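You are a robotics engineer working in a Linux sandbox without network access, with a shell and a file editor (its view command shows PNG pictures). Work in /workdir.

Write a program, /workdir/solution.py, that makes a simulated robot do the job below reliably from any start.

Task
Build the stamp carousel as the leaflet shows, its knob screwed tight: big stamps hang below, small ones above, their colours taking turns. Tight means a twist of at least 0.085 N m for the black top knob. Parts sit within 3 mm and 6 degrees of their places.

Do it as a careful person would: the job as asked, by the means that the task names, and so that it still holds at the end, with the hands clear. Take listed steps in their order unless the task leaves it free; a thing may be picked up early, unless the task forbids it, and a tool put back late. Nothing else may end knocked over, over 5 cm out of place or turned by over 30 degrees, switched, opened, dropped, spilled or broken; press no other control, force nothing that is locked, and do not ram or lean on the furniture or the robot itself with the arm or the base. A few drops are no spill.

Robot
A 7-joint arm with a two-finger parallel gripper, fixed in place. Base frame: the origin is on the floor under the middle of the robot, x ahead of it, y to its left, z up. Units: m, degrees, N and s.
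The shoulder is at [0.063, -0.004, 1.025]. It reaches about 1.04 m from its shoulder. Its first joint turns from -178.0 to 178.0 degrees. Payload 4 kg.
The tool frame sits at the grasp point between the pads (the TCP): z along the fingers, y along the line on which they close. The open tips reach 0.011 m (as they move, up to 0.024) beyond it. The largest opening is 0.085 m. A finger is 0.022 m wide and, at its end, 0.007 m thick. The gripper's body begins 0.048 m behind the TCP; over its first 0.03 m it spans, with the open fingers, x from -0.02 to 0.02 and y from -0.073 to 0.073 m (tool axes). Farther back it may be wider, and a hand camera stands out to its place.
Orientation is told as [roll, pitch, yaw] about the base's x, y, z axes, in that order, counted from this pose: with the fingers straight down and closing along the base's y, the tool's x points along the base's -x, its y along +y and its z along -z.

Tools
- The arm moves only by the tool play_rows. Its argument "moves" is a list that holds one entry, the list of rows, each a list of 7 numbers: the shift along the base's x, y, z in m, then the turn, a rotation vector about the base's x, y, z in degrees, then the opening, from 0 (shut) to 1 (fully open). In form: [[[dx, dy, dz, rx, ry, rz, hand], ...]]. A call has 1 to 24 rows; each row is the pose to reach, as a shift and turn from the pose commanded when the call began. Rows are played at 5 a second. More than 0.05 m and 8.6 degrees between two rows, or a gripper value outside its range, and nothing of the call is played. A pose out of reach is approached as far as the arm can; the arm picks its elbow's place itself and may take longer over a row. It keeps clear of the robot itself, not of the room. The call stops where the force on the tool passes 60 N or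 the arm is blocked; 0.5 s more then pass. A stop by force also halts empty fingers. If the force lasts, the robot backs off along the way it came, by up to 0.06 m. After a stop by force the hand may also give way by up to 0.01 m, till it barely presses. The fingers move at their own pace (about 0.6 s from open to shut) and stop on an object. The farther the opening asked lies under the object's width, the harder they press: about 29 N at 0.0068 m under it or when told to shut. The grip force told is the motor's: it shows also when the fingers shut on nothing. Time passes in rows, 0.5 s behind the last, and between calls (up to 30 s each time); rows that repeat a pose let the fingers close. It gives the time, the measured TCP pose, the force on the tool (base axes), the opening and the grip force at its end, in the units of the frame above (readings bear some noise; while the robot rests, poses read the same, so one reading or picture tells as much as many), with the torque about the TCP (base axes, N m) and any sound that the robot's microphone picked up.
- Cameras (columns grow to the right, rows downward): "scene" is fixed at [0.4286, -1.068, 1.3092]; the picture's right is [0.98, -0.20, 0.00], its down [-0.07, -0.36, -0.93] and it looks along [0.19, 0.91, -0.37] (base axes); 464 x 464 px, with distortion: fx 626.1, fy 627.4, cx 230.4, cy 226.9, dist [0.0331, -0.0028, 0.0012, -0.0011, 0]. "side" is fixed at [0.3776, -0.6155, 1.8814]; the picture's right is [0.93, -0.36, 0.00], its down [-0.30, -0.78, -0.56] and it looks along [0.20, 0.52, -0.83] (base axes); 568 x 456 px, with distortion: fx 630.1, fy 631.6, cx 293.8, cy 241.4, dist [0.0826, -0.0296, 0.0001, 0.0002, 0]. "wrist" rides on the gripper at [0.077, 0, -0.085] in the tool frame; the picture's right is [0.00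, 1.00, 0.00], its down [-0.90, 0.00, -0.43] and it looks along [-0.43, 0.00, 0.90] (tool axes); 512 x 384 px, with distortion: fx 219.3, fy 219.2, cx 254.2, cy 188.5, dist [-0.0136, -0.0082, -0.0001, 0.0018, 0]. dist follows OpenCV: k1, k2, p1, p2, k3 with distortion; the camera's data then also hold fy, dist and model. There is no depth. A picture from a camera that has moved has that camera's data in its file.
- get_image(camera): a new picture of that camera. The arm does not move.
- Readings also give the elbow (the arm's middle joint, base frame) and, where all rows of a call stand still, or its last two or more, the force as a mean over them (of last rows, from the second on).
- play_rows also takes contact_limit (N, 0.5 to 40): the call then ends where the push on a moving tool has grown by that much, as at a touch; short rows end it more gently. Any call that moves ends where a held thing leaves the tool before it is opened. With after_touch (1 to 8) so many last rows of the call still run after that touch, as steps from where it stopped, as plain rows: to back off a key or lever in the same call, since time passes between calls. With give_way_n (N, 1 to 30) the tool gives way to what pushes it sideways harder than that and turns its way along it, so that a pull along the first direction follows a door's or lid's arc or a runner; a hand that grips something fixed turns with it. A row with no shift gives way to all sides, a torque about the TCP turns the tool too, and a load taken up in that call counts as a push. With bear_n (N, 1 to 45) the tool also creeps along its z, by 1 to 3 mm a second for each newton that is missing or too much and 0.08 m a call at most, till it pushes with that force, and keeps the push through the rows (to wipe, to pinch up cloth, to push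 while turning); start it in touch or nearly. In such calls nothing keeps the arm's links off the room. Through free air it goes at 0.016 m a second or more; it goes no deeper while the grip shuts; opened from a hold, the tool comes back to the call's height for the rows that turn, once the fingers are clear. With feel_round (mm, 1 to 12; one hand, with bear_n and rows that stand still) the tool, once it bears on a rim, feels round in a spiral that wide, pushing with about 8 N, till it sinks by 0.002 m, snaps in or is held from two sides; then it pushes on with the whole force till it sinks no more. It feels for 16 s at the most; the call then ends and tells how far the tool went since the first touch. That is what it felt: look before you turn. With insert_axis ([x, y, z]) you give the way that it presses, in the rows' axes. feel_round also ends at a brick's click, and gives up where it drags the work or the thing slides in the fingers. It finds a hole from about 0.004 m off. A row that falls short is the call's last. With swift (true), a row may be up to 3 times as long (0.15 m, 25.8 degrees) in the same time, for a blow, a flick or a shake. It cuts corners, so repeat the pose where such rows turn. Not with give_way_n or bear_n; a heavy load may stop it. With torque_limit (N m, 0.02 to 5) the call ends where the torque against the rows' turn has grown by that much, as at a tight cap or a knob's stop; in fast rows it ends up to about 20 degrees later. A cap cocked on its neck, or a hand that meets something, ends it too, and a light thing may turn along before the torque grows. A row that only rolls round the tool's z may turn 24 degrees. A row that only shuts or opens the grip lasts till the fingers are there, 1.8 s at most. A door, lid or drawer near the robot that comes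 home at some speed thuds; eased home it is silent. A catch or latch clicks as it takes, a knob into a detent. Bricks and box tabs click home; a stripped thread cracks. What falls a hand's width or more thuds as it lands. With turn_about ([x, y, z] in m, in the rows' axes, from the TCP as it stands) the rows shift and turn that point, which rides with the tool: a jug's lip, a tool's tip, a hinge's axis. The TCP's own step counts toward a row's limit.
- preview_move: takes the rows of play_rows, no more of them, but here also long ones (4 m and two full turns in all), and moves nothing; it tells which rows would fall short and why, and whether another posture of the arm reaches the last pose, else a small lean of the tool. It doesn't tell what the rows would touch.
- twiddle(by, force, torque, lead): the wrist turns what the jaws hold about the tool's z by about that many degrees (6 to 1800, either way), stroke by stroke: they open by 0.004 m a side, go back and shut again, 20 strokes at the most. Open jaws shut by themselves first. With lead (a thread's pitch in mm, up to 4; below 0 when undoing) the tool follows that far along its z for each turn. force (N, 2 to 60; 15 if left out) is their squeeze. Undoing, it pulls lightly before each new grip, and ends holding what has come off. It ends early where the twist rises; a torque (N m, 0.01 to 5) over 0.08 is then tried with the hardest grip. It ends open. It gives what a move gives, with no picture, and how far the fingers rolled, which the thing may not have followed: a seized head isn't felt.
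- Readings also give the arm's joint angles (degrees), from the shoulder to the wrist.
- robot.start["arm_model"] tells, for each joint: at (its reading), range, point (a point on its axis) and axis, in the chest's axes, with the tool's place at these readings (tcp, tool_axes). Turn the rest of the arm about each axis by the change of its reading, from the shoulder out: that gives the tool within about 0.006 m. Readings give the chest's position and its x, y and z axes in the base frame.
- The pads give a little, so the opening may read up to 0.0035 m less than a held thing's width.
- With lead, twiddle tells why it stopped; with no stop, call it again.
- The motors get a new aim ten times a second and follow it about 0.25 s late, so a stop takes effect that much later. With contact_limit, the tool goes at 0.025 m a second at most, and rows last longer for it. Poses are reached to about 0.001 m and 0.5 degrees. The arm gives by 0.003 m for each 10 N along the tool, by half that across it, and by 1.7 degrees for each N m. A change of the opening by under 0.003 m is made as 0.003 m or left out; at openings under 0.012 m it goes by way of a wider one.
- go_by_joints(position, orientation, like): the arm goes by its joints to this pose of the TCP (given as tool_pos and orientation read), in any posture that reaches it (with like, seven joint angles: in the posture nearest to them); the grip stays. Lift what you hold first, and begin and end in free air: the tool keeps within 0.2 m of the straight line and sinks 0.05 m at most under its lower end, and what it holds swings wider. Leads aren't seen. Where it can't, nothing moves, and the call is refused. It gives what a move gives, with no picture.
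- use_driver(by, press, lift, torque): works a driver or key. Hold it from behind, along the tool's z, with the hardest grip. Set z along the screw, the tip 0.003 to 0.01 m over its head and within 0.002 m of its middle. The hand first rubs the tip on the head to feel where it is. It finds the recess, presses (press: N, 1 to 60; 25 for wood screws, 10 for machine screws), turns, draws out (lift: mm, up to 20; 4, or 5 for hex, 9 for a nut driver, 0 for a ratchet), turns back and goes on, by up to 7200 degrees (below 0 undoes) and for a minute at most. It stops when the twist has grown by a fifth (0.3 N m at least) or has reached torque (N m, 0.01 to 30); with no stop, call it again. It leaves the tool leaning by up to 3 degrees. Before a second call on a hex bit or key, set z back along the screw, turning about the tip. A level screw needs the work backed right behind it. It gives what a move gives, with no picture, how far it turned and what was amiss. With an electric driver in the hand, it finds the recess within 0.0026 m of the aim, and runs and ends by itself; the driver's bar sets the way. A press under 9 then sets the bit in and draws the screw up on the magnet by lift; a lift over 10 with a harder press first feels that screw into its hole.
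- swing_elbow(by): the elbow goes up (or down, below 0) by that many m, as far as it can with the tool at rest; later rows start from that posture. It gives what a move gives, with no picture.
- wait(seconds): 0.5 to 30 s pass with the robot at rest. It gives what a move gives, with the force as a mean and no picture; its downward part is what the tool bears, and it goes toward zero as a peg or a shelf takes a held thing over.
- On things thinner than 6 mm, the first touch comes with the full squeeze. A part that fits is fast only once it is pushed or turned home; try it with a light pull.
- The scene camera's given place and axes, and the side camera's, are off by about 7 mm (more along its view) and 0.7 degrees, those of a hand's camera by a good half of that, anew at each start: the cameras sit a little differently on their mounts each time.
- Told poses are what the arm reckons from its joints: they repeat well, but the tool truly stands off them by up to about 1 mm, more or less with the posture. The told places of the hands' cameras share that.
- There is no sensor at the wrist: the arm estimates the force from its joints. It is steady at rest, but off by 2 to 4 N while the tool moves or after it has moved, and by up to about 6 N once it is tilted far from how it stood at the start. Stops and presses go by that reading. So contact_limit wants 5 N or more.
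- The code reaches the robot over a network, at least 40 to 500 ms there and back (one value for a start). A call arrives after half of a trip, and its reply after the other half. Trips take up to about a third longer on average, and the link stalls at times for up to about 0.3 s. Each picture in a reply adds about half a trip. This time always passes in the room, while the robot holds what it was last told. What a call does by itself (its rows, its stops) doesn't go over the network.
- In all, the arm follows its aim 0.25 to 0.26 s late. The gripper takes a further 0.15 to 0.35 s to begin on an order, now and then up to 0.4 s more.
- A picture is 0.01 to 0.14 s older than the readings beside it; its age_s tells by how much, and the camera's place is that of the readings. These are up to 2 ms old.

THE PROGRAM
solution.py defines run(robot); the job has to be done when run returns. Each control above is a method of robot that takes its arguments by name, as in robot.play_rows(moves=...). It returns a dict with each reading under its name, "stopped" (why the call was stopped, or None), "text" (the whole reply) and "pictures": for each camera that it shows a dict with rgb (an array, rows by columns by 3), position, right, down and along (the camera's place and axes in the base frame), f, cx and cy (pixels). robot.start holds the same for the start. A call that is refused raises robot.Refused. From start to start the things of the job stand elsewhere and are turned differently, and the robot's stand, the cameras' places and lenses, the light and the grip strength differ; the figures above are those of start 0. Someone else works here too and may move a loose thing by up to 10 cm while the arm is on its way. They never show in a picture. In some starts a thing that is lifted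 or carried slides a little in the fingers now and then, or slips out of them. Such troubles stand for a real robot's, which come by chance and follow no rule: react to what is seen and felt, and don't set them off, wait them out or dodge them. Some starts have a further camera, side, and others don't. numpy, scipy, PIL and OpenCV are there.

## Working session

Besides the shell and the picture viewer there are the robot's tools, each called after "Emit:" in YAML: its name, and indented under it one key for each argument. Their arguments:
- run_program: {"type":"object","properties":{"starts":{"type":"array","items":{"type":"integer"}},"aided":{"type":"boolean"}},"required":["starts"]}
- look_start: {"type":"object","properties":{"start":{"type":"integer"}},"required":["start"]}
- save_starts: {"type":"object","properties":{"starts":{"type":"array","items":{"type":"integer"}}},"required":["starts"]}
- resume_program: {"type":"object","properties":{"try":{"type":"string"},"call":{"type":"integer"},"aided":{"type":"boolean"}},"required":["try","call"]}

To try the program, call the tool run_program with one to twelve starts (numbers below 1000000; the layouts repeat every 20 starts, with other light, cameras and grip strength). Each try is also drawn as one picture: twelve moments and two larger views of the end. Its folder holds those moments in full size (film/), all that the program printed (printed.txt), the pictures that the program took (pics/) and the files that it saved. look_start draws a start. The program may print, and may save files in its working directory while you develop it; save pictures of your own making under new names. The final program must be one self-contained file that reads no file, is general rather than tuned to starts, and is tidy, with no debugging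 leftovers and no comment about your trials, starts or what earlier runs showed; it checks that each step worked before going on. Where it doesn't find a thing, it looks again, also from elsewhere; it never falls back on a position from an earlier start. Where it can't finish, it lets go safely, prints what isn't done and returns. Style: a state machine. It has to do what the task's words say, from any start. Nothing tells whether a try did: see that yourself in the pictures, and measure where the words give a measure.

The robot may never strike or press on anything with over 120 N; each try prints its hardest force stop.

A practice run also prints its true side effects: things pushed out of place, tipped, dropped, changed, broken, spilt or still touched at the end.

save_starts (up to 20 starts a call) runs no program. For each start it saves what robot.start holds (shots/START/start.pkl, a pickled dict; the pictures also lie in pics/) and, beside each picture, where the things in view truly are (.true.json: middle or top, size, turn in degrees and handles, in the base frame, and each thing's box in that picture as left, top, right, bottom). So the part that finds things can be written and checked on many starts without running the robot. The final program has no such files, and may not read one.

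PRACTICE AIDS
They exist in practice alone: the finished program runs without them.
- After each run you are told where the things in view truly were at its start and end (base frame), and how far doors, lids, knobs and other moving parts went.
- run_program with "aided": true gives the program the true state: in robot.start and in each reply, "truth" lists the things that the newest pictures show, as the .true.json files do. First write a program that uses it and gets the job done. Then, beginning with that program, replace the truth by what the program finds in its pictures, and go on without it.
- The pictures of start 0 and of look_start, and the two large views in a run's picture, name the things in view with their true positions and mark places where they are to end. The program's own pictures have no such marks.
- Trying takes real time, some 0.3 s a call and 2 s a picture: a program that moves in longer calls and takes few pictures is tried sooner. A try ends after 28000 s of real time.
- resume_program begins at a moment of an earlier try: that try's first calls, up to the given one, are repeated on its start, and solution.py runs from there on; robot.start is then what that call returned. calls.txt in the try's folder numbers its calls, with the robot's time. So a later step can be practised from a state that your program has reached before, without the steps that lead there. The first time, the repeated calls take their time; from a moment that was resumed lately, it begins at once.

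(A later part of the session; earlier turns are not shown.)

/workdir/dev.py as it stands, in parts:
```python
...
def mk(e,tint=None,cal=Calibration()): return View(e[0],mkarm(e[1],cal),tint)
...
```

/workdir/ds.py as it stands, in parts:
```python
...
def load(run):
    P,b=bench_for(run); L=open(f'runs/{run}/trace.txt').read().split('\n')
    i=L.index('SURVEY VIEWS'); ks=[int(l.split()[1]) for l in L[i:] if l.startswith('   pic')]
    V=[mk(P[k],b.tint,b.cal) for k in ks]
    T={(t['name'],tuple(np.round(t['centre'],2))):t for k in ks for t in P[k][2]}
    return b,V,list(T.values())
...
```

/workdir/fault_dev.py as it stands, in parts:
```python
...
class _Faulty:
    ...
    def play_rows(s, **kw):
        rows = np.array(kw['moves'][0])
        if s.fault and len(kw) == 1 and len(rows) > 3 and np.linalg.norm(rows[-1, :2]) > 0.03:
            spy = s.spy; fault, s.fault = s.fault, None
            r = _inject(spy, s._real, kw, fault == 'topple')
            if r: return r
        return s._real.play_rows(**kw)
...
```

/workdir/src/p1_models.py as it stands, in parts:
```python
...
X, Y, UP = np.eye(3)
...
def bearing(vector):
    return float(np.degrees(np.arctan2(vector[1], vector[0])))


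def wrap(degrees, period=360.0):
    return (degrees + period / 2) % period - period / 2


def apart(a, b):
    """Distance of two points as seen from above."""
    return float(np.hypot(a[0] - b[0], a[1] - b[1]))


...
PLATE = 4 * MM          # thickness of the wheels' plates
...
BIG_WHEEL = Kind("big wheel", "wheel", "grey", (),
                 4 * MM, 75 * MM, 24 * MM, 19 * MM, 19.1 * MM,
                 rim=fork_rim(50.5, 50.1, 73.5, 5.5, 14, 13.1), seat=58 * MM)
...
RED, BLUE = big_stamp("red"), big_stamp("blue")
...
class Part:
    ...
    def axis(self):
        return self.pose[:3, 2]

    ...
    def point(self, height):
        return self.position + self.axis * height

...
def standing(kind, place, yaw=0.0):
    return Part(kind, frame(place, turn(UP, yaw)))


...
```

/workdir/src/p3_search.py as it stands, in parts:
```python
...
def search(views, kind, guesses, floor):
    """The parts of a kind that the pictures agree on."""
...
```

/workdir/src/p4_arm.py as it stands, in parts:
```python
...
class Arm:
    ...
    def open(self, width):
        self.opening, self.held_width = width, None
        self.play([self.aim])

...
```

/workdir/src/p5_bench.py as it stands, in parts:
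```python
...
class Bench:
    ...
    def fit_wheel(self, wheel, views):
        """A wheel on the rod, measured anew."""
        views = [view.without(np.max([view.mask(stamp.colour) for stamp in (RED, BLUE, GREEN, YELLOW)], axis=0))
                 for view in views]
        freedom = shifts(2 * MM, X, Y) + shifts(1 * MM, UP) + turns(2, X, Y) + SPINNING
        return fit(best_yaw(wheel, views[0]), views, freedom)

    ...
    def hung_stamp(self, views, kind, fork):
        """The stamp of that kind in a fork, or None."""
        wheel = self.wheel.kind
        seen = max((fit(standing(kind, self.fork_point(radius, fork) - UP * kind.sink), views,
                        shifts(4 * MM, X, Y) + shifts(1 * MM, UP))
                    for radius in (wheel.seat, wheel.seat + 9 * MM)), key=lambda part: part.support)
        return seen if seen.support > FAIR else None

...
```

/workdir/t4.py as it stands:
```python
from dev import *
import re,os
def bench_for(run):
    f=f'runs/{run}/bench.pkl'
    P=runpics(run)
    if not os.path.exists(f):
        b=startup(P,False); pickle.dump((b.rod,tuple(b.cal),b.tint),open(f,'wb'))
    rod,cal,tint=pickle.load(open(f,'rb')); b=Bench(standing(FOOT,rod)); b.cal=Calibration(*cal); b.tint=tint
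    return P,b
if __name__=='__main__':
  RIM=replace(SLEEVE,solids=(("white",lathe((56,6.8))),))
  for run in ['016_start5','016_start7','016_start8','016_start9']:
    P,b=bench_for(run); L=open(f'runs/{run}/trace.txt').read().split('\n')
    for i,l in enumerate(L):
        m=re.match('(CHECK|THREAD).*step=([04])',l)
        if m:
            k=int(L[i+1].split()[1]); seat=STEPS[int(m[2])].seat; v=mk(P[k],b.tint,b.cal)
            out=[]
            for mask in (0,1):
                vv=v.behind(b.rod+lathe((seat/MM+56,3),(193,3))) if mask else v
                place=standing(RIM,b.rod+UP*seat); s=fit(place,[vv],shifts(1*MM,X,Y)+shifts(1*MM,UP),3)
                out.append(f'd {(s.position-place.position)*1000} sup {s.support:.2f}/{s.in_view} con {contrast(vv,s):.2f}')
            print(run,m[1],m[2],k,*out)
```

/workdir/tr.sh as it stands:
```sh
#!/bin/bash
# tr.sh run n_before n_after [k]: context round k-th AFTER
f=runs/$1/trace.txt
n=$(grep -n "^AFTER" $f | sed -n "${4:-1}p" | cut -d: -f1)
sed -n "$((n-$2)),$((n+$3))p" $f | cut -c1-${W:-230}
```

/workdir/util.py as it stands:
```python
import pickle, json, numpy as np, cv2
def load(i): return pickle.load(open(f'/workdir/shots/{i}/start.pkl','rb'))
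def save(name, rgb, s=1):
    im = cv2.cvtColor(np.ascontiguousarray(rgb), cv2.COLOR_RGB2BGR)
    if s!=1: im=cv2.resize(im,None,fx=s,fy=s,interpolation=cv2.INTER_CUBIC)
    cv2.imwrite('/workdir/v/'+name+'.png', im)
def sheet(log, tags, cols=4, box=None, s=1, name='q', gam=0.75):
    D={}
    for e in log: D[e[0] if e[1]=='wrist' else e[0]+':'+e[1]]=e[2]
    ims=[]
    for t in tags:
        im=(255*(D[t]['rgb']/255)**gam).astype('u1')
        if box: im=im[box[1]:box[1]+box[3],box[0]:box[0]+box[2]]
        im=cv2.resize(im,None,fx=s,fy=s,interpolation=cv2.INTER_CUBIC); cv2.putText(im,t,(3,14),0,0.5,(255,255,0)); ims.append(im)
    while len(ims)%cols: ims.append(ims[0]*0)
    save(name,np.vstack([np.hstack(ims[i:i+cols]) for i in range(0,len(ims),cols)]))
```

```bash
cd /workdir && python - <<'E'
import pickle
C=pickle.load(open('runs/020_start33/calls.pkl','rb'))
for n in (390,391,392): print(n,C[n][0],C[n][2]['text'],'\n')
C=pickle.load(open('runs/020_start34/calls.pkl','rb'))
for n,c in enumerate(C):
    if c[0]=='twiddle': print(n,c[2]['text'][:700],'\n')
E
```

```text
390 play_rows time_s: 600.2
tool_pos: [0.7267, 0.0175, 0.9809]
orientation: [-0.1, -0.1, -179.9]
force: [0.2, -0.7, 0.6]
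torque: [-0.01, 0.08, -0.13]
grip_width: 0.0255
finger_force: 26.7
joint angles: [11.0, 60.1, 50.8, 26.2, -43.4, 101.9, 9.5]
elbow: [0.4219, 0.0631, 1.2298]
joints allow a turn about the tool's z of: [180.0, -170.0]
chest position: [0.0002, -0.0001, 1.0248]
chest axes: [[1.0, 0.0, 0.0], [0.0, 1.0, 0.0], [0.0, 0.0, 1.0]] 

391 play_rows time_s: 603.4
tool_pos: [0.7272, 0.0177, 0.9646]
orientation: [-0.1, -0.2, -179.9]
force: [-2.3, 1.1, -2.3]
torque: [-0.05, 0.09, -0.23]
grip_width: 0.0255
finger_force: 27.2
joint angles: [12.6, 60.8, 53.7, 29.8, -45.6, 99.9, 11.4]
elbow: [0.4221, 0.0729, 1.2259]
joints allow a turn about the tool's z of: [190.0, -170.0]
chest position: [0.0002, -0.0001, 1.0248]
chest axes: [[1.0, 0.0, 0.0], [0.0, 1.0, 0.0], [0.0, 0.0, 1.0]]
stopped in row 13: the force on the tool changed by as much as was asked; the commanded pose now lies on the row's line, as far along as the tool got 

392 twiddle time_s: 626.1
tool_pos: [0.7283, 0.0172, 0.9647]
orientation: [-0.1, 0.0, -169.9]
force: [-0.5, 0.1, -0.5]
mean force: [-0.46, 0.08, -0.62]
torque: [-0.25, 0.03, -0.13]
grip_width: 0.0
finger_force: 21.4
joint angles: [9.4, 58.8, 36.9, 29.1, -31.3, 96.9, 17.8]
elbow: [0.418, 0.0521, 1.24]
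chest position: [0.0002, -0.0001, 1.0248]
chest axes: [[1.0, 0.0, 0.0], [0.0, 1.0, 0.0], [0.0, 0.0, 1.0]]
heard: thud
fingers rolled: 170.0
strokes: 2
stopped: the grip shut on nothing 

374 time_s: 651.3
tool_pos: [0.7118, 0.0601, 0.9624]
orientation: [0.4, -0.3, 19.9]
force: [-2.9, -0.3, -1.3]
mean force: [-2.93, -0.28, -1.32]
torque: [0.01, -0.47, 0.17]
grip_width: 0.0387
finger_force: 0.1
joint angles: [13.1, 54.5, 28.4, 37.5, -23.2, 91.2, -156.4]
elbow: [0.397, 0.0721, 1.267]
chest position: [-0.0, 0.0001, 1.0246]
chest axes: [[1.0, 0.0, 0.0], [0.0, 1.0, 0.0], [0.0, 0.0, 1.0]]
fingers rolled: 880.0
strokes: 6 

376 time_s: 724.7
tool_pos: [0.7112, 0.0598, 0.9601]
orientation: [0.5, -0.4, 19.2]
force: [-2.5, 0.5, 0.6]
mean force: [-2.24, 0.64, 0.75]
torque: [0.08, -0.26, 0.09]
grip_width: 0.0387
finger_force: 0.0
joint angles: [12.7, 54.2, 26.6, 38.3, -21.9, 90.4, -157.4]
elbow: [0.396, 0.0688, 1.269]
chest position: [-0.0, 0.0001, 1.0246]
chest axes: [[1.0, 0.0, 0.0], [0.0, 1.0, 0.0], [0.0, 0.0, 1.0]]
fingers rolled: 900.0
strokes: 6 

378 time_s: 774.7
tool_pos: [0.7112, 0.0603, 0.9596]
orientation: [0.5, -0.3, -172.7]
force: [-2.9, 0.4, 0.0]
mean force: [-2.79, 0.6, 0.19]
torque: [0.1, -0.44, 0.17]
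grip_width: 0.0387
finger_force: 0.0
joint angles: [5.2, 54.3, -0.8, 36.1, 1.2, 90.0, 1.6]
elbow: [0.4009, 0.026, 1.271]
chest position: [-0.0, 0.0001, 1.0246]
chest axes: [[1.0, 0.0, 0.0], [0.0, 1.0, 0.0], [0.0, 0.0, 1.0]]
fingers rolled: 361.0
strokes: 5
stopped: the twist at the wrist rose to the torque asked for 
```

```bash
cd /workdir && cat > solution.py <<'E'
import numpy as np
def run(robot):
    def kn(r): return [(t['centre'],t.get('tilt')) for t in r.get('truth',[]) if 'knob' in t['name']]
    r=robot.get_image(camera='wrist'); print(kn(r), [t['centre'] for t in r.get('truth',[]) if 'foot' in t['name']])
    for i in range(8):
        r=robot.play_rows(moves=[[[0,0,-0.0005,0,0,0,0]]*4]); print(r['tool_pos'],r.get('mean force'),r['grip_width'])
    r=robot.get_image(camera='wrist'); print(kn(r))
    for i in range(6):
        r=robot.play_rows(moves=[[[0,0,0.001,0,0,0,0]]*4]); print(r['tool_pos'],r.get('mean force'),r['grip_width'])
    r=robot.get_image(camera='wrist'); print(kn(r))
E
tail -n +389 runs/020_start33/calls.txt | head -6 | cut -c1-200
```

```text
389 599.0 s play_rows
390 600.2 s play_rows
391 603.4 s play_rows
392 626.1 s twiddle
393 627.5 s play_rows
394 628.7 s play_rows
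```

Emit:
resume_program:
  try: "020_start33"
  call: 391
  aided: true

```text
start 33: the program ran to its end; ended at 625 s after 17 calls; force stops 0; side effects: stamp knob is still touched; picture: runs/021_start33/film.png
truly, at the start (base frame, m): carousel foot middle [0.728, 0.018, 0.841], turned -88.0 degrees; steel sleeve middle [0.576, 0.076, 0.772], turned -88.0 degrees; white washer middle [0.629, 0.077, 0.754], turned -88.0 degrees; big stamp wheel middle [0.74, 0.193, 0.756], turned -88.0 degrees; big red stamp middle [0.627, 0.143, 0.773], turned -88.0 degrees; big blue stamp middle [0.569, 0.141, 0.773], turned -88.0 degrees; big red stamp middle [0.625, 0.205, 0.773], turned -88.0 degrees; big blue stamp middle [0.567, 0.203, 0.773], turned -88.0 degrees; big red stamp middle [0.566, 0.265, 0.773], turned -88.0 degrees; big blue stamp middle [0.624, 0.267, 0.773], turned -88.0 degrees; steel sleeve middle [0.58, -0.048, 0.772], turned -88.0 degrees; white washer middle [0.633, -0.047, 0.754], turned -88.0 degrees; small stamp wheel middle [0.757, -0.146, 0.756], turned -88.0 degrees; small green stamp middle [0.634, -0.113, 0.768], turned -88.0 degrees; small yellow stamp middle [0.576, -0.114, 0.768], turned -88.0 degrees; small green stamp middle [0.636, -0.175, 0.768], turned -88.0 degrees
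truly, at the end (base frame, m): carousel foot middle [0.728, 0.018, 0.841], turned -88.0 degrees; steel sleeve middle [0.728, 0.018, 0.871], turned -84.0 degrees; white washer middle [0.728, 0.018, 0.817], turned 72.0 degrees; big stamp wheel middle [0.728, 0.018, 0.831], turned -86.0 degrees; big red stamp middle [0.677, 0.042, 0.81], turned -145.0 degrees; big blue stamp middle [0.725, 0.073, 0.81], turned 149.0 degrees; big red stamp middle [0.776, 0.05, 0.81], turned 107.0 degrees; big blue stamp middle [0.778, -0.006, 0.81], turned 33.0 degrees; big red stamp middle [0.731, -0.037, 0.81], turned -28.0 degrees; big blue stamp middle [0.681, -0.014, 0.81], turned -85.0 degrees; steel sleeve middle [0.728, 0.018, 0.788], turned -99.0 degrees; white washer middle [0.728, 0.018, 0.9], turned -106.0 degrees; small stamp wheel middle [0.728, 0.018, 0.914], turned -88.0 degrees; small green stamp middle [0.693, 0.036, 0.896], turned -149.0 degrees; small yellow stamp middle [0.728, 0.057, 0.896], turned 151.0 degrees; small green stamp middle [0.762, 0.039, 0.896], turned 91.0 degrees
[] [[0.728, 0.018, 0.841]]
[0.7275, 0.017, 0.9667] [-1.13, -0.07, -0.07] 0.0255
[0.7275, 0.017, 0.9667] [-1.17, -0.07, -0.16] 0.0255
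[0.7274, 0.0174, 0.9657] [-2.34, 0.5, -0.16] 0.0255
[0.7274, 0.0174, 0.9656] [-2.87, 1.15, -0.42] 0.0255
[0.7272, 0.0174, 0.965] [-1.8, 0.72, -0.89] 0.0255
[0.7272, 0.0174, 0.965] [-1.39, 0.13, -1.04] 0.0255
[0.7272, 0.0174, 0.9647] [-0.69, -0.56, 0.64] 0.0255
[0.7272, 0.0174, 0.9647] [-0.63, -0.62, 1.78] 0.0255
[]
[0.7271, 0.0174, 0.9647] [-0.52, -0.53, 0.19] 0.0255
[0.7269, 0.0171, 0.9656] [-0.42, -0.6, -1.0] 0.0255
[0.727, 0.0174, 0.9667] [0.01, -0.84, -0.87] 0.0255
[0.727, 0.0172, 0.9677] [0.5, -0.9, -0.19] 0.0255
[0.7271, 0.0175, 0.9685] [-0.1, -0.68, -0.74] 0.0255
[0.727, 0.0176, 0.9694] [-0.02, -0.78, -0.07] 0.0255
[]
```

```bash
cd /workdir; W=170 ./tr.sh 020_start35 12 8 1; echo ......; W=170 ./tr.sh 020_start44 12 22 1; echo .....;  W=170 ./tr.sh 020_start43 6 10 1; W=170 ./tr.sh 020_start43 22 18 2
```

```text
     settle [0.7241, 0.2241, 0.777, 0.0, 30.0] err [ 0.4 -0.3 -0.3] F [0.7, -1.3, 1.0]
THREAD t=123.8 step=2 fork=0
   pic 15 call 62
     fit look_at_work big wheel at [0.7311 0.2236 0.8138] d [-0.3 -0.3  0.1] lean [0.2 0.5] yaw -29.9 sup 0.92/174
     fit track foot at [0.7154 0.0486 0.7442] d [ 0.5 -0.7  0. ] lean [0. 0.]  sup 0.95/94
   pic 16 call 65
     fit look_at_work big wheel at [0.661  0.0494 0.9544] d [-0.  -0.   0.1] lean [0.2 0.3] yaw -30.0 sup 0.89/174
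     fit track foot at [0.7151 0.049  0.7442] d [0. 0. 0.] lean [0. 0.]  sup 0.00/0
     settle [0.7078, 0.0495, 0.9835, -0.0593, 30.1545] err [ 0.1 -0.2 -0.7] F [0.7, -0.5, -0.2]
   call 68 play_rows {'contact_limit': 7} [0.7081, 0.0504, 0.956] F [-0.3, 0.3, 1.8] w 0.0189  {}
   call 69 play_rows {'contact_limit': 7} [0.7082, 0.0503, 0.8666] F [0.6, 0.6, 2.9] w 0.0189  {}
   call 70 play_rows {'contact_limit': 7} [0.708, 0.0502, 0.8524] F [-2.8, -0.7, 7.6] w 0.0189  {}
AFTER t=146.8 step=2 fork=0 the arm stopped short State.THREAD
RECOVER t=146.8 step=2 fork=0
AFTER t=149.9 step=2 fork=0 the arm stopped short State.RECOVER
RECOVER t=149.9 step=2 fork=0
     settle [0.7078, 0.0494, 0.8912, -0.0305, 30.1279] err [-0.1  0.1  0.1] F [0.1, -1.0, 1.4]
SURVEY t=152.1 step=2 fork=0
   pic 17 call 78
   pic 18 call 80
   pic 19 call 82
......
     fit grasp washer at [0.6223 0.001  0.753 ] d [ 0.2 -0.3  0. ] lean [0. 0.]  sup 1.00/39
   call 210 play_rows {'contact_limit': 7} [0.6202, -0.0011, 0.7719] F [0.7, -0.2, 2.1] w 0.0363  {}
     settle [0.62, -0.0013, 0.7725, 45.0, 20.0] err [ 0.2 -0.2 -0.5] F [0.6, -0.5, 2.2]
   STRAYS [('knob', np.False_, [0.482, 0.159, 0.757], np.float64(0.83)), ('knob', np.False_, [0.481, 0.302, 0.757], np.float64(0.89))]
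THREAD t=320.9 step=5 fork=1
   pic 40 call 216
     fit look_at_work washer at [0.6831 0.0635 0.9554] d [ 0.5 -0.2  0.6] lean [0.1 0.2]  sup 0.91/56
     fit fit_wheel big wheel at [0.719  0.0636 0.8197] d [-0.4  0.4 -0.4] lean [-1.4  0.6] yaw 149.6 sup 0.72/125
     settle [0.715, 0.0638, 0.9697, 0.0, 20.0874] err [ 0.7 -0.4 -0.1] F [0.0, -0.6, 2.4]
   call 219 play_rows {'contact_limit': 7} [0.7152, 0.0642, 0.9401] F [1.5, -1.2, 1.5] w 0.0211  {}
   call 220 play_rows {'contact_limit': 7} [0.7152, 0.0639, 0.9316] F [-1.2, -1.1, 0.7] w 0.0211  {}
   call 221 play_rows {'contact_limit': 7} [0.7161, 0.0639, 0.9169] F [0.9, 0.3, 6.8] w 0.0207  {}
AFTER t=333.9 step=5 fork=1 the part found no seat State.THREAD
RECOVER t=333.9 step=5 fork=1
     settle [0.715, 0.0638, 0.9775, 0.0, 20.0874] err [ 0.1  0.3 -0.3] F [0.6, 1.2, -0.1]
SURVEY t=335.7 step=5 fork=1
   pic 41 call 225
   pic 42 call 227
   pic 43 call 229
   rod [0.7186 0.0637 0.744 ] yaw 0.4 ['red', 'blue', 'red', 'blue', 'red', 'blue'] small wheel [745, -101, 744] 0.90; small green [623, -127, 744] 1.00; small green [623
THREAD t=344.1 step=5 fork=1
   pic 44 call 231
     fit look_at_work washer at [0.6822 0.0633 0.9558] d [-0.3 -0.1  0.6] lean [-0.2  0.3]  sup 0.96/55
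     fit fit_wheel big wheel at [0.719  0.0635 0.8193] d [-0.3  0.4 -0.4] lean [-1.1  1.2] yaw 149.3 sup 0.74/126
     settle [0.7153, 0.0639, 0.9693, 0.0, 20.0874] err [ 0.1  0.6 -0.1] F [-0.6, 0.4, 1.0]
   call 234 play_rows {'contact_limit': 7} [0.715, 0.0643, 0.9395] F [-0.1, 1.7, 2.7] w 0.0207  {}
   call 235 play_rows {'contact_limit': 7} [0.7152, 0.0644, 0.9321] F [-1.0, -0.2, 1.7] w 0.0207  {}
   call 236 play_rows {'contact_limit': 7} [0.7157, 0.0643, 0.9171] F [0.0, 1.8, 2.2] w 0.0207 stopped in row 11: the force on the tool changed by as much  {}
     settle [0.6962, 0.0639, 0.9686, 0.0, 20.0874] err [-0.5 -0.   0.1] F [-0.1, 0.7, 1.0]
CHECK t=359.0 step=5 fork=1
   pic 45 call 239
     fit fit_wheel big wheel at [0.7192 0.0635 0.8191] d [-0.3  0.1 -0.2] lean [-1.5  0.3] yaw 149.3 sup 0.69/122
     fit on_rod washer at [0.719  0.0636 0.8989] d [ 0.4 -0.1 -0.2] lean [0. 0.]  sup 0.95/40
CHOOSE t=359.0 step=6 fork=1
GRASP t=359.0 step=6 fork=1
.....
   pic 14 call 55
     fit grasp big wheel at [0.7327 0.1889 0.7441] d [-0.2 -0.4  0. ] lean [0. 0.] yaw -27.7 sup 0.98/199
   call 57 play_rows {'contact_limit': 7} [0.7245, 0.189, 0.7765] F [0.3, 0.7, 1.8] w 0.0325  {}
     settle [0.7247, 0.1889, 0.777, 0.0, 30.0] err [-0.3  0.3 -0.1] F [0.2, 0.5, 1.9]
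THREAD t=112.6 step=2 fork=0
   call 61 play_rows {} [0.7245, 0.1891, 0.8075] F [0.2, -1.4, 1.1] w 0.0 stopped in row 1: the held thing left the tool; the commande {}
AFTER t=113.3 step=2 fork=0 the part slipped out of the fingers State.THREAD
RECOVER t=113.3 step=2 fork=0
     settle [0.7244, 0.1889, 0.8421, 0.0919, 29.9653] err [-0.1 -0.2  0. ] F [-0.6, -1.2, 1.2]
SURVEY t=116.0 step=2 fork=0
   pic 15 call 66
   pic 16 call 68
   pic 17 call 70
   rod [0.7227 0.0136 0.7441] yaw 2.2 [] big wheel [733, 190, 744] 0.95; big red [618, 200, 744] 1.00; big red [620, 138, 744] 0.99; big red [558, 260, 744] 0.98; big blu
CHOOSE t=126.6 step=2 fork=0
GRASP t=126.6 step=2 fork=0
   pic 18 call 72
     settle [0.7, 0.0134, 0.9701, 0.0, 20.0597] err [0.  0.1 0.5] F [2.1, 0.6, 0.1]
CHECK t=362.6 step=5 fork=1
   pic 45 call 241
     fit fit_wheel big wheel at [0.7228 0.0134 0.8189] d [-1.   0.3 -0.4] lean [-2.6  0.5] yaw 151.4 sup 0.71/119
     fit on_rod washer at [0.723  0.0133 0.899 ] d [ 0.5 -0.2 -0.1] lean [0. 0.]  sup 0.85/41
CHOOSE t=362.6 step=6 fork=1
GRASP t=362.6 step=6 fork=1
   pic 46 call 243
     fit grasp small wheel at [ 0.754  -0.1504  0.7441] d [-0.2 -0.   0. ] lean [0. 0.] yaw -27.7 sup 0.98/181
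   call 245 play_rows {'contact_limit': 7} [0.7461, -0.1513, 0.7767] F [1.9, -0.6, 1.8] w 0.0329  {}
     settle [0.746, -0.1504, 0.777, 0.0, 30.0] err [ 0.1 -0.7 -0.4] F [1.9, -0.7, 1.6]
THREAD t=372.2 step=6 fork=1
   pic 47 call 251
     fit look_at_work small wheel at [ 0.7537 -0.1509  0.814 ] d [-0.4  0.1 -0.2] lean [-0.5  0.3] yaw -27.9 sup 0.85/142
     fit fit_wheel big wheel at [0.722  0.0125 0.8194] d [-0.3 -0.7  0.5] lean [1.6 0.5] yaw 152.5 sup 0.81/43
   pic 48 call 254
     fit look_at_work small wheel at [0.6693 0.0132 0.9539] d [-0.4 -0.  -0.6] lean [-1.6  0.4] yaw -28.0 sup 0.73/142
     fit fit_wheel big wheel at [0.7221 0.0138 0.8189] d [-0.6  0.3 -0.1] lean [ 0.4 -0.2] yaw 167.2 sup 0.33/12
     settle [0.7159, 0.0135, 0.9847, -0.0238, 28.0206] err [0.3 0.1 0. ] F [0.6, -2.0, -0.6]
   call 257 play_rows {'contact_limit': 7} [0.7158, 0.0134, 0.9553] F [0.5, -0.1, 0.9] w 0.0192  {}
   call 258 play_rows {'contact_limit': 7} [0.7158, 0.0136, 0.9505] F [0.1, -0.3, 2.3] w 0.0192  {}
   call 259 play_rows {'contact_limit': 7} [0.7157, 0.0135, 0.9348] F [-2.5, -0.3, 8.5] w 0.0192  {}
AFTER t=387.1 step=6 fork=1 the part found no seat State.THREAD
RECOVER t=387.1 step=6 fork=1
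     settle [0.7159, 0.0135, 0.9801, -0.0238, 28.0206] err [ 0.1 -0.2 -0. ] F [0.8, 0.0, 1.8]
SURVEY t=388.7 step=6 fork=1
   pic 49 call 263
   pic 50 call 265
   pic 51 call 267
   rod [0.7225 0.0134 0.7441] yaw 2.2 ['red', 'blue', 'red', 'blue', 'red', 'blue'] small green [578, -244, 744] 1.00; small green [633, -180, 744] 1.00; small green [631
THREAD t=396.8 step=6 fork=1
   pic 52 call 269
     fit look_at_work small wheel at [0.5971 0.1834 0.9505] d [ 0.5 -0.1  0.5] lean [ 4.7 -0.1] yaw -28.1 sup 0.88/142
     fit fit_wheel big wheel at [0.7223 0.0142 0.8191] d [-0.6  1.   0.2] lean [-0.2  0.3] yaw 151.4 sup 0.71/118
   pic 53 call 272
     fit look_at_work small wheel at [0.6676 0.0132 0.9529] d [-2.3  0.  -1.9] lean [-2.3  0.3] yaw -29.7 sup 0.78/139
     fit fit_wheel big wheel at [0.7243 0.0139 0.8195] d [ 1.3 -0.3  0.4] lean [-2.2  0.2] yaw 152.6 sup 0.52/23
     settle [0.7179, 0.0139, 0.9861, 0.1919, 27.1159] err [-0.1  0.  -0.6] F [-1.1, -1.4, 0.9]
   call 275 play_rows {'contact_limit': 7} [0.7178, 0.0135, 0.9578] F [-0.1, 0.7, 2.3] w 0.0189  {}
   call 276 play_rows {'contact_limit': 7} [0.718, 0.0136, 0.952] F [2.0, -0.5, 3.1] w 0.0189  {}
   call 277 play_rows {'contact_limit': 7} [0.7179, 0.0133, 0.9373] F [0.1, -0.1, 3.4] w 0.0189 stopped in row 11: the force on the tool changed by as much  {}
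```

```bash
cd /workdir && grep -A4 -E "^CHECK.*step=3" runs/020_start33/trace.txt | grep -E "fit" | grep -v "sup 0.[0-4]" | cut -c1-140; grep -E "look_at_work big (red|blue)|fit grasp big (red|blue)" runs/020_start33/trace.txt | cut -c1-140; python - <<'E'
from PIL import Image
im=Image.open('runs/020_start34/film.png'); print(im.size)
E
ls runs/020_start34/film | head -20; cat shots/0/pics/*scene.true.json 2>/dev/null | head -c 900
```

```text
     fit fit_wheel big wheel at [0.7278 0.018  0.8192] d [ 0.5  0.2 -0.4] lean [-1.5 -0.6] yaw -149.1 sup 0.86/248
     fit hung_stamp big red stamp at [ 0.6777 -0.0127  0.7791] d [-0.2 -0.9 -0.6] lean [0. 0.]  sup 1.00/46
     fit fit_wheel big wheel at [0.7269 0.0185 0.8192] d [-0.7  0.1 -0.3] lean [-0.6 -1.3] yaw -88.3 sup 0.82/223
     fit hung_stamp big blue stamp at [ 0.6774 -0.0133  0.7788] d [-0.1 -1.3 -1.3] lean [0. 0.]  sup 1.00/46
     fit fit_wheel big wheel at [0.7273 0.0184 0.8195] d [ 0.4 -0.5  0.1] lean [ 0.  -1.7] yaw -29.3 sup 0.73/203
     fit hung_stamp big red stamp at [ 0.6783 -0.0121  0.7798] d [ 0.9 -0.8 -0.8] lean [0. 0.]  sup 1.00/46
     fit fit_wheel big wheel at [0.7269 0.018  0.8194] d [ 0.6 -0.9 -0.3] lean [ 1.5 -1.4] yaw 30.1 sup 0.67/181
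     fit hung_stamp big blue stamp at [ 0.6774 -0.0119  0.7807] d [ 0.5 -0.7 -1.3] lean [0. 0.]  sup 1.00/47
     fit fit_wheel big wheel at [0.7268 0.0175 0.819 ] d [ 0.4 -1.1 -0.4] lean [ 0.8 -0.3] yaw 90.4 sup 0.67/153
     fit hung_stamp big red stamp at [ 0.6772 -0.0117  0.7807] d [ 0.4  0.2 -0.9] lean [0. 0.]  sup 1.00/47
     fit fit_wheel big wheel at [0.7275 0.0175 0.8191] d [ 1.  -0.3 -0.5] lean [ 0.2 -0.1] yaw 150.5 sup 0.62/138
     fit hung_stamp big blue stamp at [ 0.6766 -0.0124  0.78  ] d [-0.9 -0.5 -1.2] lean [0. 0.]  sup 1.00/47
     fit hung_stamp big blue stamp at [ 0.6765 -0.0125  0.7799] d [ 6.8  4.  -1.3] lean [0. 0.]  sup 1.00/47
     fit grasp big red stamp at [0.6263 0.143  0.7441] d [-0.5 -0.1  0. ] lean [0. 0.]  sup 1.00/48
     fit look_at_work big red stamp at [0.645  0.0627 0.7893] d [-0.5 -0.  -1.9] lean [-0.1  0.1]  sup 0.87/30
     fit grasp big blue stamp at [0.5684 0.1413 0.7441] d [-0.5 -0.   0. ] lean [0. 0.]  sup 1.00/48
     fit look_at_work big blue stamp at [0.6468 0.0629 0.7913] d [ 0.1 -0.   0.6] lean [-0.1  0.1]  sup 1.00/27
     fit grasp big red stamp at [0.6249 0.2049 0.7441] d [-0.2 -0.2  0. ] lean [0. 0.]  sup 1.00/48
     fit look_at_work big red stamp at [0.644  0.0623 0.7906] d [-1.  -0.  -1.5] lean [-0.1  0.1]  sup 0.90/29
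     fit grasp big blue stamp at [0.5667 0.2035 0.7441] d [-0.5 -0.2  0. ] lean [0. 0.]  sup 1.00/48
     fit look_at_work big blue stamp at [0.6458 0.0638 0.7936] d [-0.  -0.   0.2] lean [-0.   0.1]  sup 1.00/27
     fit grasp big red stamp at [0.5649 0.2653 0.7441] d [-0.6 -0.2  0. ] lean [0. 0.]  sup 1.00/48
     fit look_at_work big red stamp at [0.6454 0.0645 0.7946] d [-0.7  0.1 -1.4] lean [-0.1  0.1]  sup 0.90/29
     fit grasp big blue stamp at [0.6228 0.2672 0.7441] d [-0.5  0.2  0. ] lean [0. 0.]  sup 1.00/48
     fit look_at_work big blue stamp at [0.6461 0.0634 0.794 ] d [ 0.1 -0.   0.5] lean [-0.1  0.1]  sup 0.96/27
(1280, 1000)
00_0s.png
01_26s.png
02_69s.png
03_92s.png
04_120s.png
05_176s.png
06_220s.png
07_305s.png
08_379s.png
09_470s.png
10_725s.png
11_793s.png
{"time_s": 0.0, "things": [{"name": "carousel foot", "centre": [0.722, 0.023, 0.841], "size": [0.122, 0.122, 0.193], "yaw": -89.0, "tilt": 0, "foot_top_z": [0.744, 0.937], "box": [232, 191, 295, 300]}, {"name": "steel sleeve", "centre": [0.57, 0.081, 0.772], "size": [0.013, 0.014, 0.056], "yaw": -89.0, "tilt": 0, "foot_top_z": [0.744, 0.8], "box": [179, 252, 187, 281]}, {"name": "white washer", "centre": [0.623, 0.082, 0.754], "size": [0.021, 0.022, 0.003], "yaw": -89.0, "tilt": 0, "foot_top_z": [0.753, 0.756], "box": [203, 269, 214, 275]}, {"name": "big stamp wheel", "centre": [0.734, 0.198, 0.756], "size": [0.149, 0.141, 0.024], "yaw": -89.0, "tilt": 0, "foot_top_z": [0.744, 0.768], "box": [216, 236, 282, 263]}, {"name": "big red stamp", "centre": [0.622, 0.148, 0.773], "size": [0.027, 0.027, 0.058], "yaw": -89.0, "tilt": 0, "foot_top_z": [0.744, 0.802], "box": [196, 237, 209, 266]}, {
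```

View /workdir/runs/020_start34/film.png

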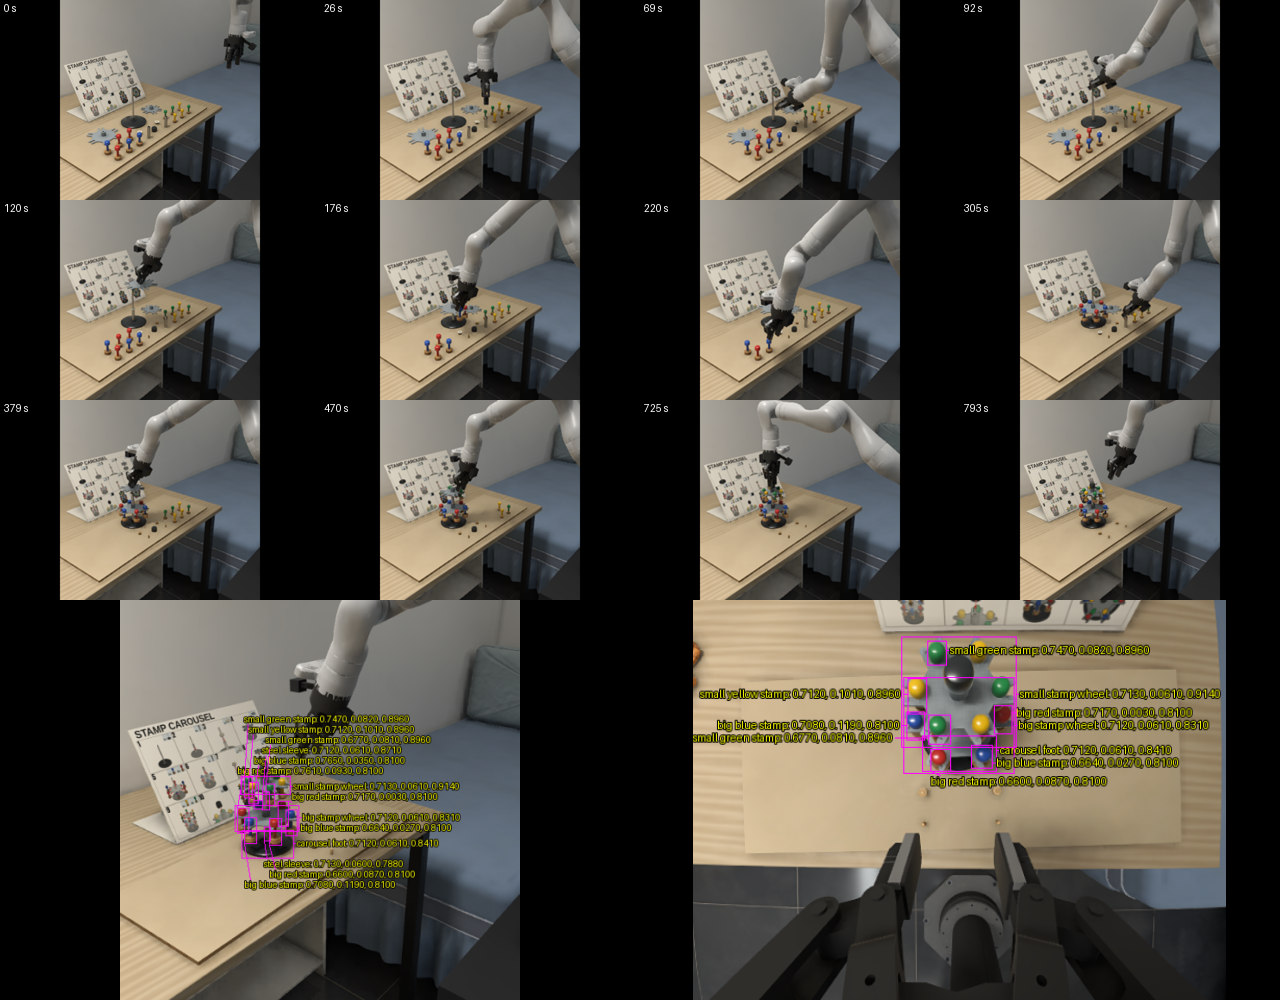

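```bash
cd /workdir && ls v | head -50; ls runs | head -12; ls runs/001*/pics runs/002*/pics | head -40; grep -n "leaf" -i exp1.py exp2.py | head
```

```text
allscene.png
allside.png
allwrist.png
hand.png
leaf.png
p1.png
p2.png
q.png
scene0.png
side0.png
002_start9
003_start0
004_start0
005_start0
006_start0
007_start0
008_start0
009_start0
010_start0
011_start0
011_start10
011_start11
runs/002_start9/pics:
000_scene.json
000_scene.png
000_side.json
000_side.png
000_wrist.json
000_wrist.png
exp1.py:13:    at([0.70,0.0,1.02],hand(0,70),'leaf0',('wrist','scene','side'))
exp1.py:14:    at([0.82,-0.1,0.97],hand(0,70),'leaf1')
exp1.py:15:    at([0.84,-0.10,0.89],hand(0,70),'leaf2')
exp1.py:17:    at([0.82,0.1,1.0],hand(0,70),'leaf3')
exp1.py:18:    at([0.84,0.10,0.89],hand(0,70),'leaf4')
exp2.py:43:    at([0.85,-0.14,0.80],hand(0,70),'leafA')
exp2.py:44:    at([0.875,-0.14,0.775],hand(0,60),'leafB')ls: cannot access 'runs/001*/pics': No such file or directory
```

```bash
cd /workdir && cat > t9.py <<'E'
from t4 import *
import sys
run=sys.argv[1]
P,b=bench_for(run); L=open(f'runs/{run}/trace.txt').read().split('\n')
state=''; wheel=None
for i,l in enumerate(L):
    if re.match('[A-Z]',l): state=l
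    m=re.match(r'   pic (\d+)',l)
    if m and re.search('step=[34567]',state) and state.startswith(('CHECK','THREAD','SURVEY')):
        k=int(m[1]); v=mk(P[k],b.tint,b.cal)
        w=b.fit_wheel(standing(BIG_WHEEL,b.rod+UP*.075,150),[v])
        if w.support<.4 or w.in_view<60: continue
        b.wheel=standing(BIG_WHEEL,w.position,150+wrap(w.yaw-150,60)); b.wheel=w
        out=[]
        for f in range(6):
            s=max((b.hung_stamp([v],kk,f) for kk in (RED,BLUE)),key=lambda s:s.support*s.in_view if s else 0)
            if s: out.append((round(bearing(s.position-w.position))%360,round(apart(s.point(.042),w.point(PLATE))*1000,1)))
        print(state[:28],k,'lean',np.degrees(w.axis[:2]).round(1),sorted(out))
E
python t9.py 020_start33
```

```text
CHECK t=159.1 step=3 fork=0 20 lean [-1.5 -0.6] [(212, 58.6)]
CHECK t=185.4 step=3 fork=5 23 lean [-0.6 -1.3] [(213, 58.7), (272, 58.7)]
CHECK t=211.9 step=3 fork=4 26 lean [ 0.1 -1.7] [(212, 57.7), (272, 58.8), (331, 58.4)]
CHECK t=238.7 step=3 fork=3 29 lean [ 1.5 -1.5] [(30, 58.4), (211, 57.9), (271, 57.6), (331, 58.6)]
CHECK t=265.7 step=3 fork=2 32 lean [ 0.9 -0.4] [(31, 58.8), (91, 58.0), (210, 57.6), (272, 58.0), (331, 57.6)]
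CHECK t=292.6 step=3 fork=1 35 lean [ 0.2 -0.2] [(31, 57.7), (91, 58.5), (151, 58.0), (210, 59.1), (271, 57.6), (332, 58.0)]
THREAD t=302.6 step=4 fork=1 37 lean [ 0.3 -0. ] [(31, 57.9), (90, 58.9), (214, 71.5), (271, 57.4), (332, 58.4)]
CHECK t=321.9 step=4 fork=1 38 lean [-0.4 -0.5] [(30, 57.4), (90, 54.8), (272, 54.9), (332, 57.1)]
THREAD t=331.8 step=5 fork=1 40 lean [-1.   0.3] [(30, 57.3), (90, 54.8), (271, 54.7), (331, 56.6)]
CHECK t=348.1 step=5 fork=1 41 lean [-0.8  0.7] [(30, 57.3), (90, 55.0), (151, 58.3), (212, 57.4), (271, 54.7), (331, 56.8)]
SURVEY t=362.8 step=6 fork=1 43 lean [-0.6 -0.7] [(30, 57.2), (90, 55.0), (151, 57.5), (212, 56.3), (272, 54.8), (332, 57.2)]
SURVEY t=362.8 step=6 fork=1 44 lean [ 1.7 -0.7] [(31, 59.2), (89, 55.5), (151, 57.4), (211, 56.4), (272, 53.2), (334, 57.3)]
SURVEY t=362.8 step=6 fork=1 45 lean [-0.4  0.8] [(30, 57.3), (89, 53.5), (152, 56.6), (213, 57.1), (271, 55.0), (331, 57.1)]
```

```bash
cd /workdir && awk '/^THREAD t=302.6/{f=1} f{print} /^GRASP t=321/{exit}' runs/020_start33/trace.txt | cut -c1-260; python - <<'E'
import pickle
C=pickle.load(open('/workdir/runs/020_start33/calls.pkl','rb'))
for n in range(196,212):
    c=C[n]
    if c[0]!='get_image': print(n,c[2]['time_s'],c[2]['tool_pos'],c[2]['force'],c[2]['grip_width'],len(c[1]['moves'][0]),[round(x,3) for x in c[1]['moves'][0][-1]])
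E
ls runs/003_start0 runs/003_start0/pics | head -40
```

```text
THREAD t=302.6 step=4 fork=1
   pic 37 call 197
     fit look_at_work sleeve at [0.6585 0.0177 0.9567] d [-0.2 -0.1  1.8] lean [-0.1  0.1]  sup 0.87/23
     fit fit_wheel big wheel at [0.7273 0.0176 0.8198] d [-0.1  0.1  0.7] lean [ 0.1 -0.1] yaw 150.4 sup 0.69/88
     settle [0.7199, 0.0181, 1.0057, 0.0, 37.9771] err [ 0.3 -0.2  0.2] F [1.2, -0.5, 2.5]
   call 200 play_rows {'contact_limit': 7} [0.7193, 0.0176, 0.9761] F [2.4, -1.4, 2.7] w 0.0132  {}
   call 201 play_rows {'contact_limit': 7} [0.7195, 0.0171, 0.9122] F [1.2, -0.6, 3.8] w 0.0132  {}
   call 202 play_rows {'contact_limit': 7} [0.7195, 0.0174, 0.8999] F [0.1, -1.4, 3.3] w 0.0132 stopped in row 11: the force on the tool changed by as much  {}
     settle [0.6861, 0.0183, 0.943, 0.0, 37.9771] err [-0.4 -0.1 -1.3] F [1.1, -1.1, 1.6]
CHECK t=321.9 step=4 fork=1
   pic 38 call 205
     fit fit_wheel big wheel at [0.727  0.0183 0.8195] d [-0.4  0.5 -0.2] lean [-0.3 -0.6] yaw 150.7 sup 0.62/109
     fit on_rod sleeve at [0.727  0.0176 0.843 ] d [ 0.1 -0.5 -0.1] lean [0. 0.]  sup 0.70/20
CHOOSE t=321.9 step=5 fork=1
GRASP t=321.9 step=5 fork=1
196 307.3 [0.651, 0.0177, 1.0102] [0.6, -0.1, 3.1] 0.0132 6 [0.084, -0.058, -0.0, 0.077, 0.043, -0.023, 0.0]
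198 308.5 [0.72, 0.0175, 1.0092] [-1.3, -0.4, 0.6] 0.0132 2 [0.068, 0.0, -0.001, -0.013, -0.018, -0.007, 0.0]
199 309.5 [0.72, 0.0175, 1.0061] [1.2, -0.5, 2.5] 0.0132 2 [0.0, 0.0, -0.004, -0.003, -0.01, -0.002, 0.0]
200 313.1 [0.7193, 0.0176, 0.9761] [2.4, -1.4, 2.7] 0.0132 15 [-0.0, 0.0, -0.029, -0.001, 0.0, -0.0, 0.0]
201 316.3 [0.7195, 0.0171, 0.9122] [1.2, -0.6, 3.8] 0.0132 7 [-0.0, -0.0, -0.064, -0.007, 0.003, -0.002, 0.0]
202 319.3 [0.7195, 0.0174, 0.8999] [0.1, -1.4, 3.3] 0.0132 11 [-0.0, -0.0, -0.02, -0.016, 0.009, -0.004, 0.0]
203 320.3 [0.7193, 0.0178, 0.8986] [-0.2, -1.0, 2.6] 0.0248 1 [-0.0, -0.0, -0.0, -0.004, 0.004, -0.0, 0.286]
204 321.9 [0.6854, 0.0178, 0.9419] [1.1, -1.1, 1.6] 0.0248 5 [-0.034, 0.0, 0.043, 0.0, -0.001, 0.0, 0.286]
206 324.4 [0.5974, -0.0477, 0.8412] [0.2, 0.9, 1.4] 0.0367 8 [-0.087, -0.065, -0.1, 0.032, 17.975, 0.004, 0.428]
208 326.6 [0.6275, -0.0473, 0.7914] [0.1, 0.2, 1.4] 0.0367 5 [0.03, 0.0, -0.05, -0.01, -0.008, 0.004, 0.428]
209 328.2 [0.6273, -0.0478, 0.7714] [-1.5, 0.4, 1.3] 0.0367 5 [0.0, -0.0, -0.02, -0.01, 0.002, -0.001, 0.428]
210 329.2 [0.6278, -0.0476, 0.7719] [-1.5, 0.6, 1.3] 0.0367 2 [-0.0, -0.0, 0.0, -0.005, 0.003, 0.0, 0.428]
211 330.6 [0.6278, -0.0476, 0.7718] [-1.5, 0.4, 1.3] 0.0208 2 [0.0, 0.0, 0.0, -0.0, 0.0, -0.0, 0.0]
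runs/003_start0:
calls.txt
film
film.png
log.pkl
pics
printed.txt
solution.py

runs/003_start0/pics:
000_scene.json
000_scene.png
000_side.json
000_side.png
000_wrist.json
000_wrist.png
004_wrist.json
004_wrist.png
005_scene.json
005_scene.png
006_side.json
006_side.png
008_wrist.json
008_wrist.png
010_wrist.json
010_wrist.png
012_scene.json
012_scene.png
013_side.json
013_side.png
015_wrist.json
015_wrist.png
017_wrist.json
017_wrist.png
021_wrist.json
021_wrist.png
023_wrist.json
023_wrist.png
027_wrist.json
027_wrist.png
```

```bash
cd /workdir && python - <<'E'
import pickle, numpy as np, cv2
from util import save
for run in ('003_start0','004_start0'):
    L=pickle.load(open(f'runs/{run}/log.pkl','rb'))
    for e in L:
        if e[0].startswith('leaf') and e[1]=='wrist': print(run,e[0],e[2]['position'])
ims=[e[2]['rgb'] for run in ('003_start0','004_start0') for e in pickle.load(open(f'runs/{run}/log.pkl','rb')) if e[0] in('leaf0','leaf2','leafA','leafB') and e[1]=='wrist']
save('q',np.vstack([np.hstack(ims[:2]),np.hstack(ims[2:4])]))
E
```

```text
Traceback (most recent call last):
  File "<stdin>", line 6, in <module>
KeyError: 'position'
```

View /workdir/v/q.png

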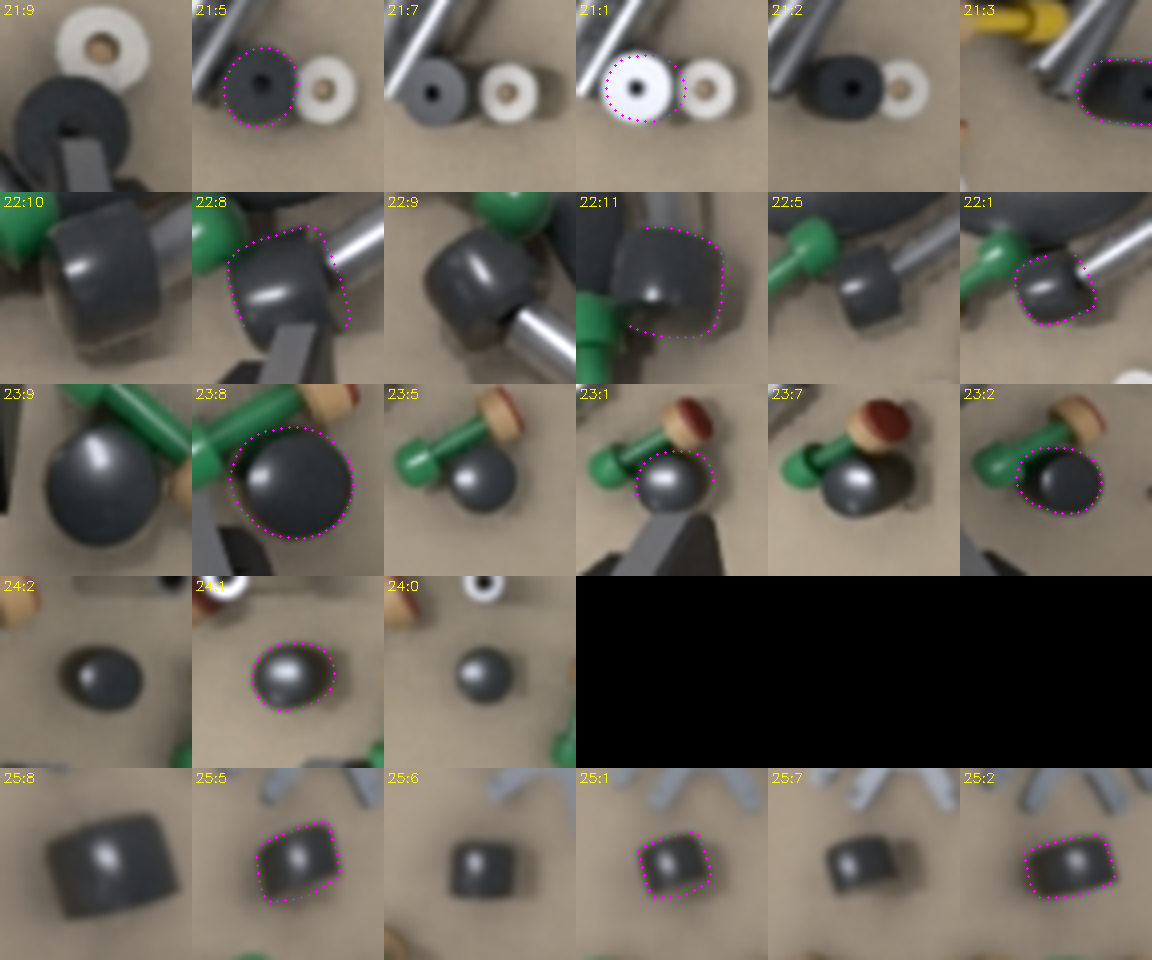

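```bash
cd /workdir && python - <<'E'
import pickle, numpy as np, cv2
from util import save
for run in ('003_start0','004_start0'):
    L=pickle.load(open(f'runs/{run}/log.pkl','rb'))
    print(run,[(e[0],e[1]) for e in L][:12], type(L[0][2]), [type(x) for x in L[0]])
L=pickle.load(open(f'runs/004_start0/log.pkl','rb'))
ims=[e[2]['rgb'] for e in L if e[0] in('leafA','leafB') and e[1]=='wrist']
save('q',np.hstack(ims))
E
```

```text
003_start0 [('home', 'wrist'), ('', 'scene'), ('', 'side'), ('top', 'wrist'), ('leaf0', 'wrist'), ('leaf0', 'scene'), ('leaf0', 'side'), ('leaf1', 'wrist'), ('leaf2', 'wrist'), ('leaf3', 'wrist'), ('leaf4', 'wrist'), ('bigwheel', 'wrist')] <class 'dict'> [<class 'str'>, <class 'str'>, <class 'dict'>]
004_start0 [('home', 'wrist'), ('c0', 'wrist'), ('c1', 'wrist'), ('c2', 'wrist'), ('c3', 'wrist'), ('c4', 'wrist'), ('c5', 'wrist'), ('c6', 'wrist'), ('c7', 'wrist'), ('c8', 'wrist'), ('c9', 'wrist'), ('smallside', 'wrist')] <class 'dict'> [<class 'str'>, <class 'str'>, <class 'dict'>, <class 'dict'>, <class 'list'>]
```

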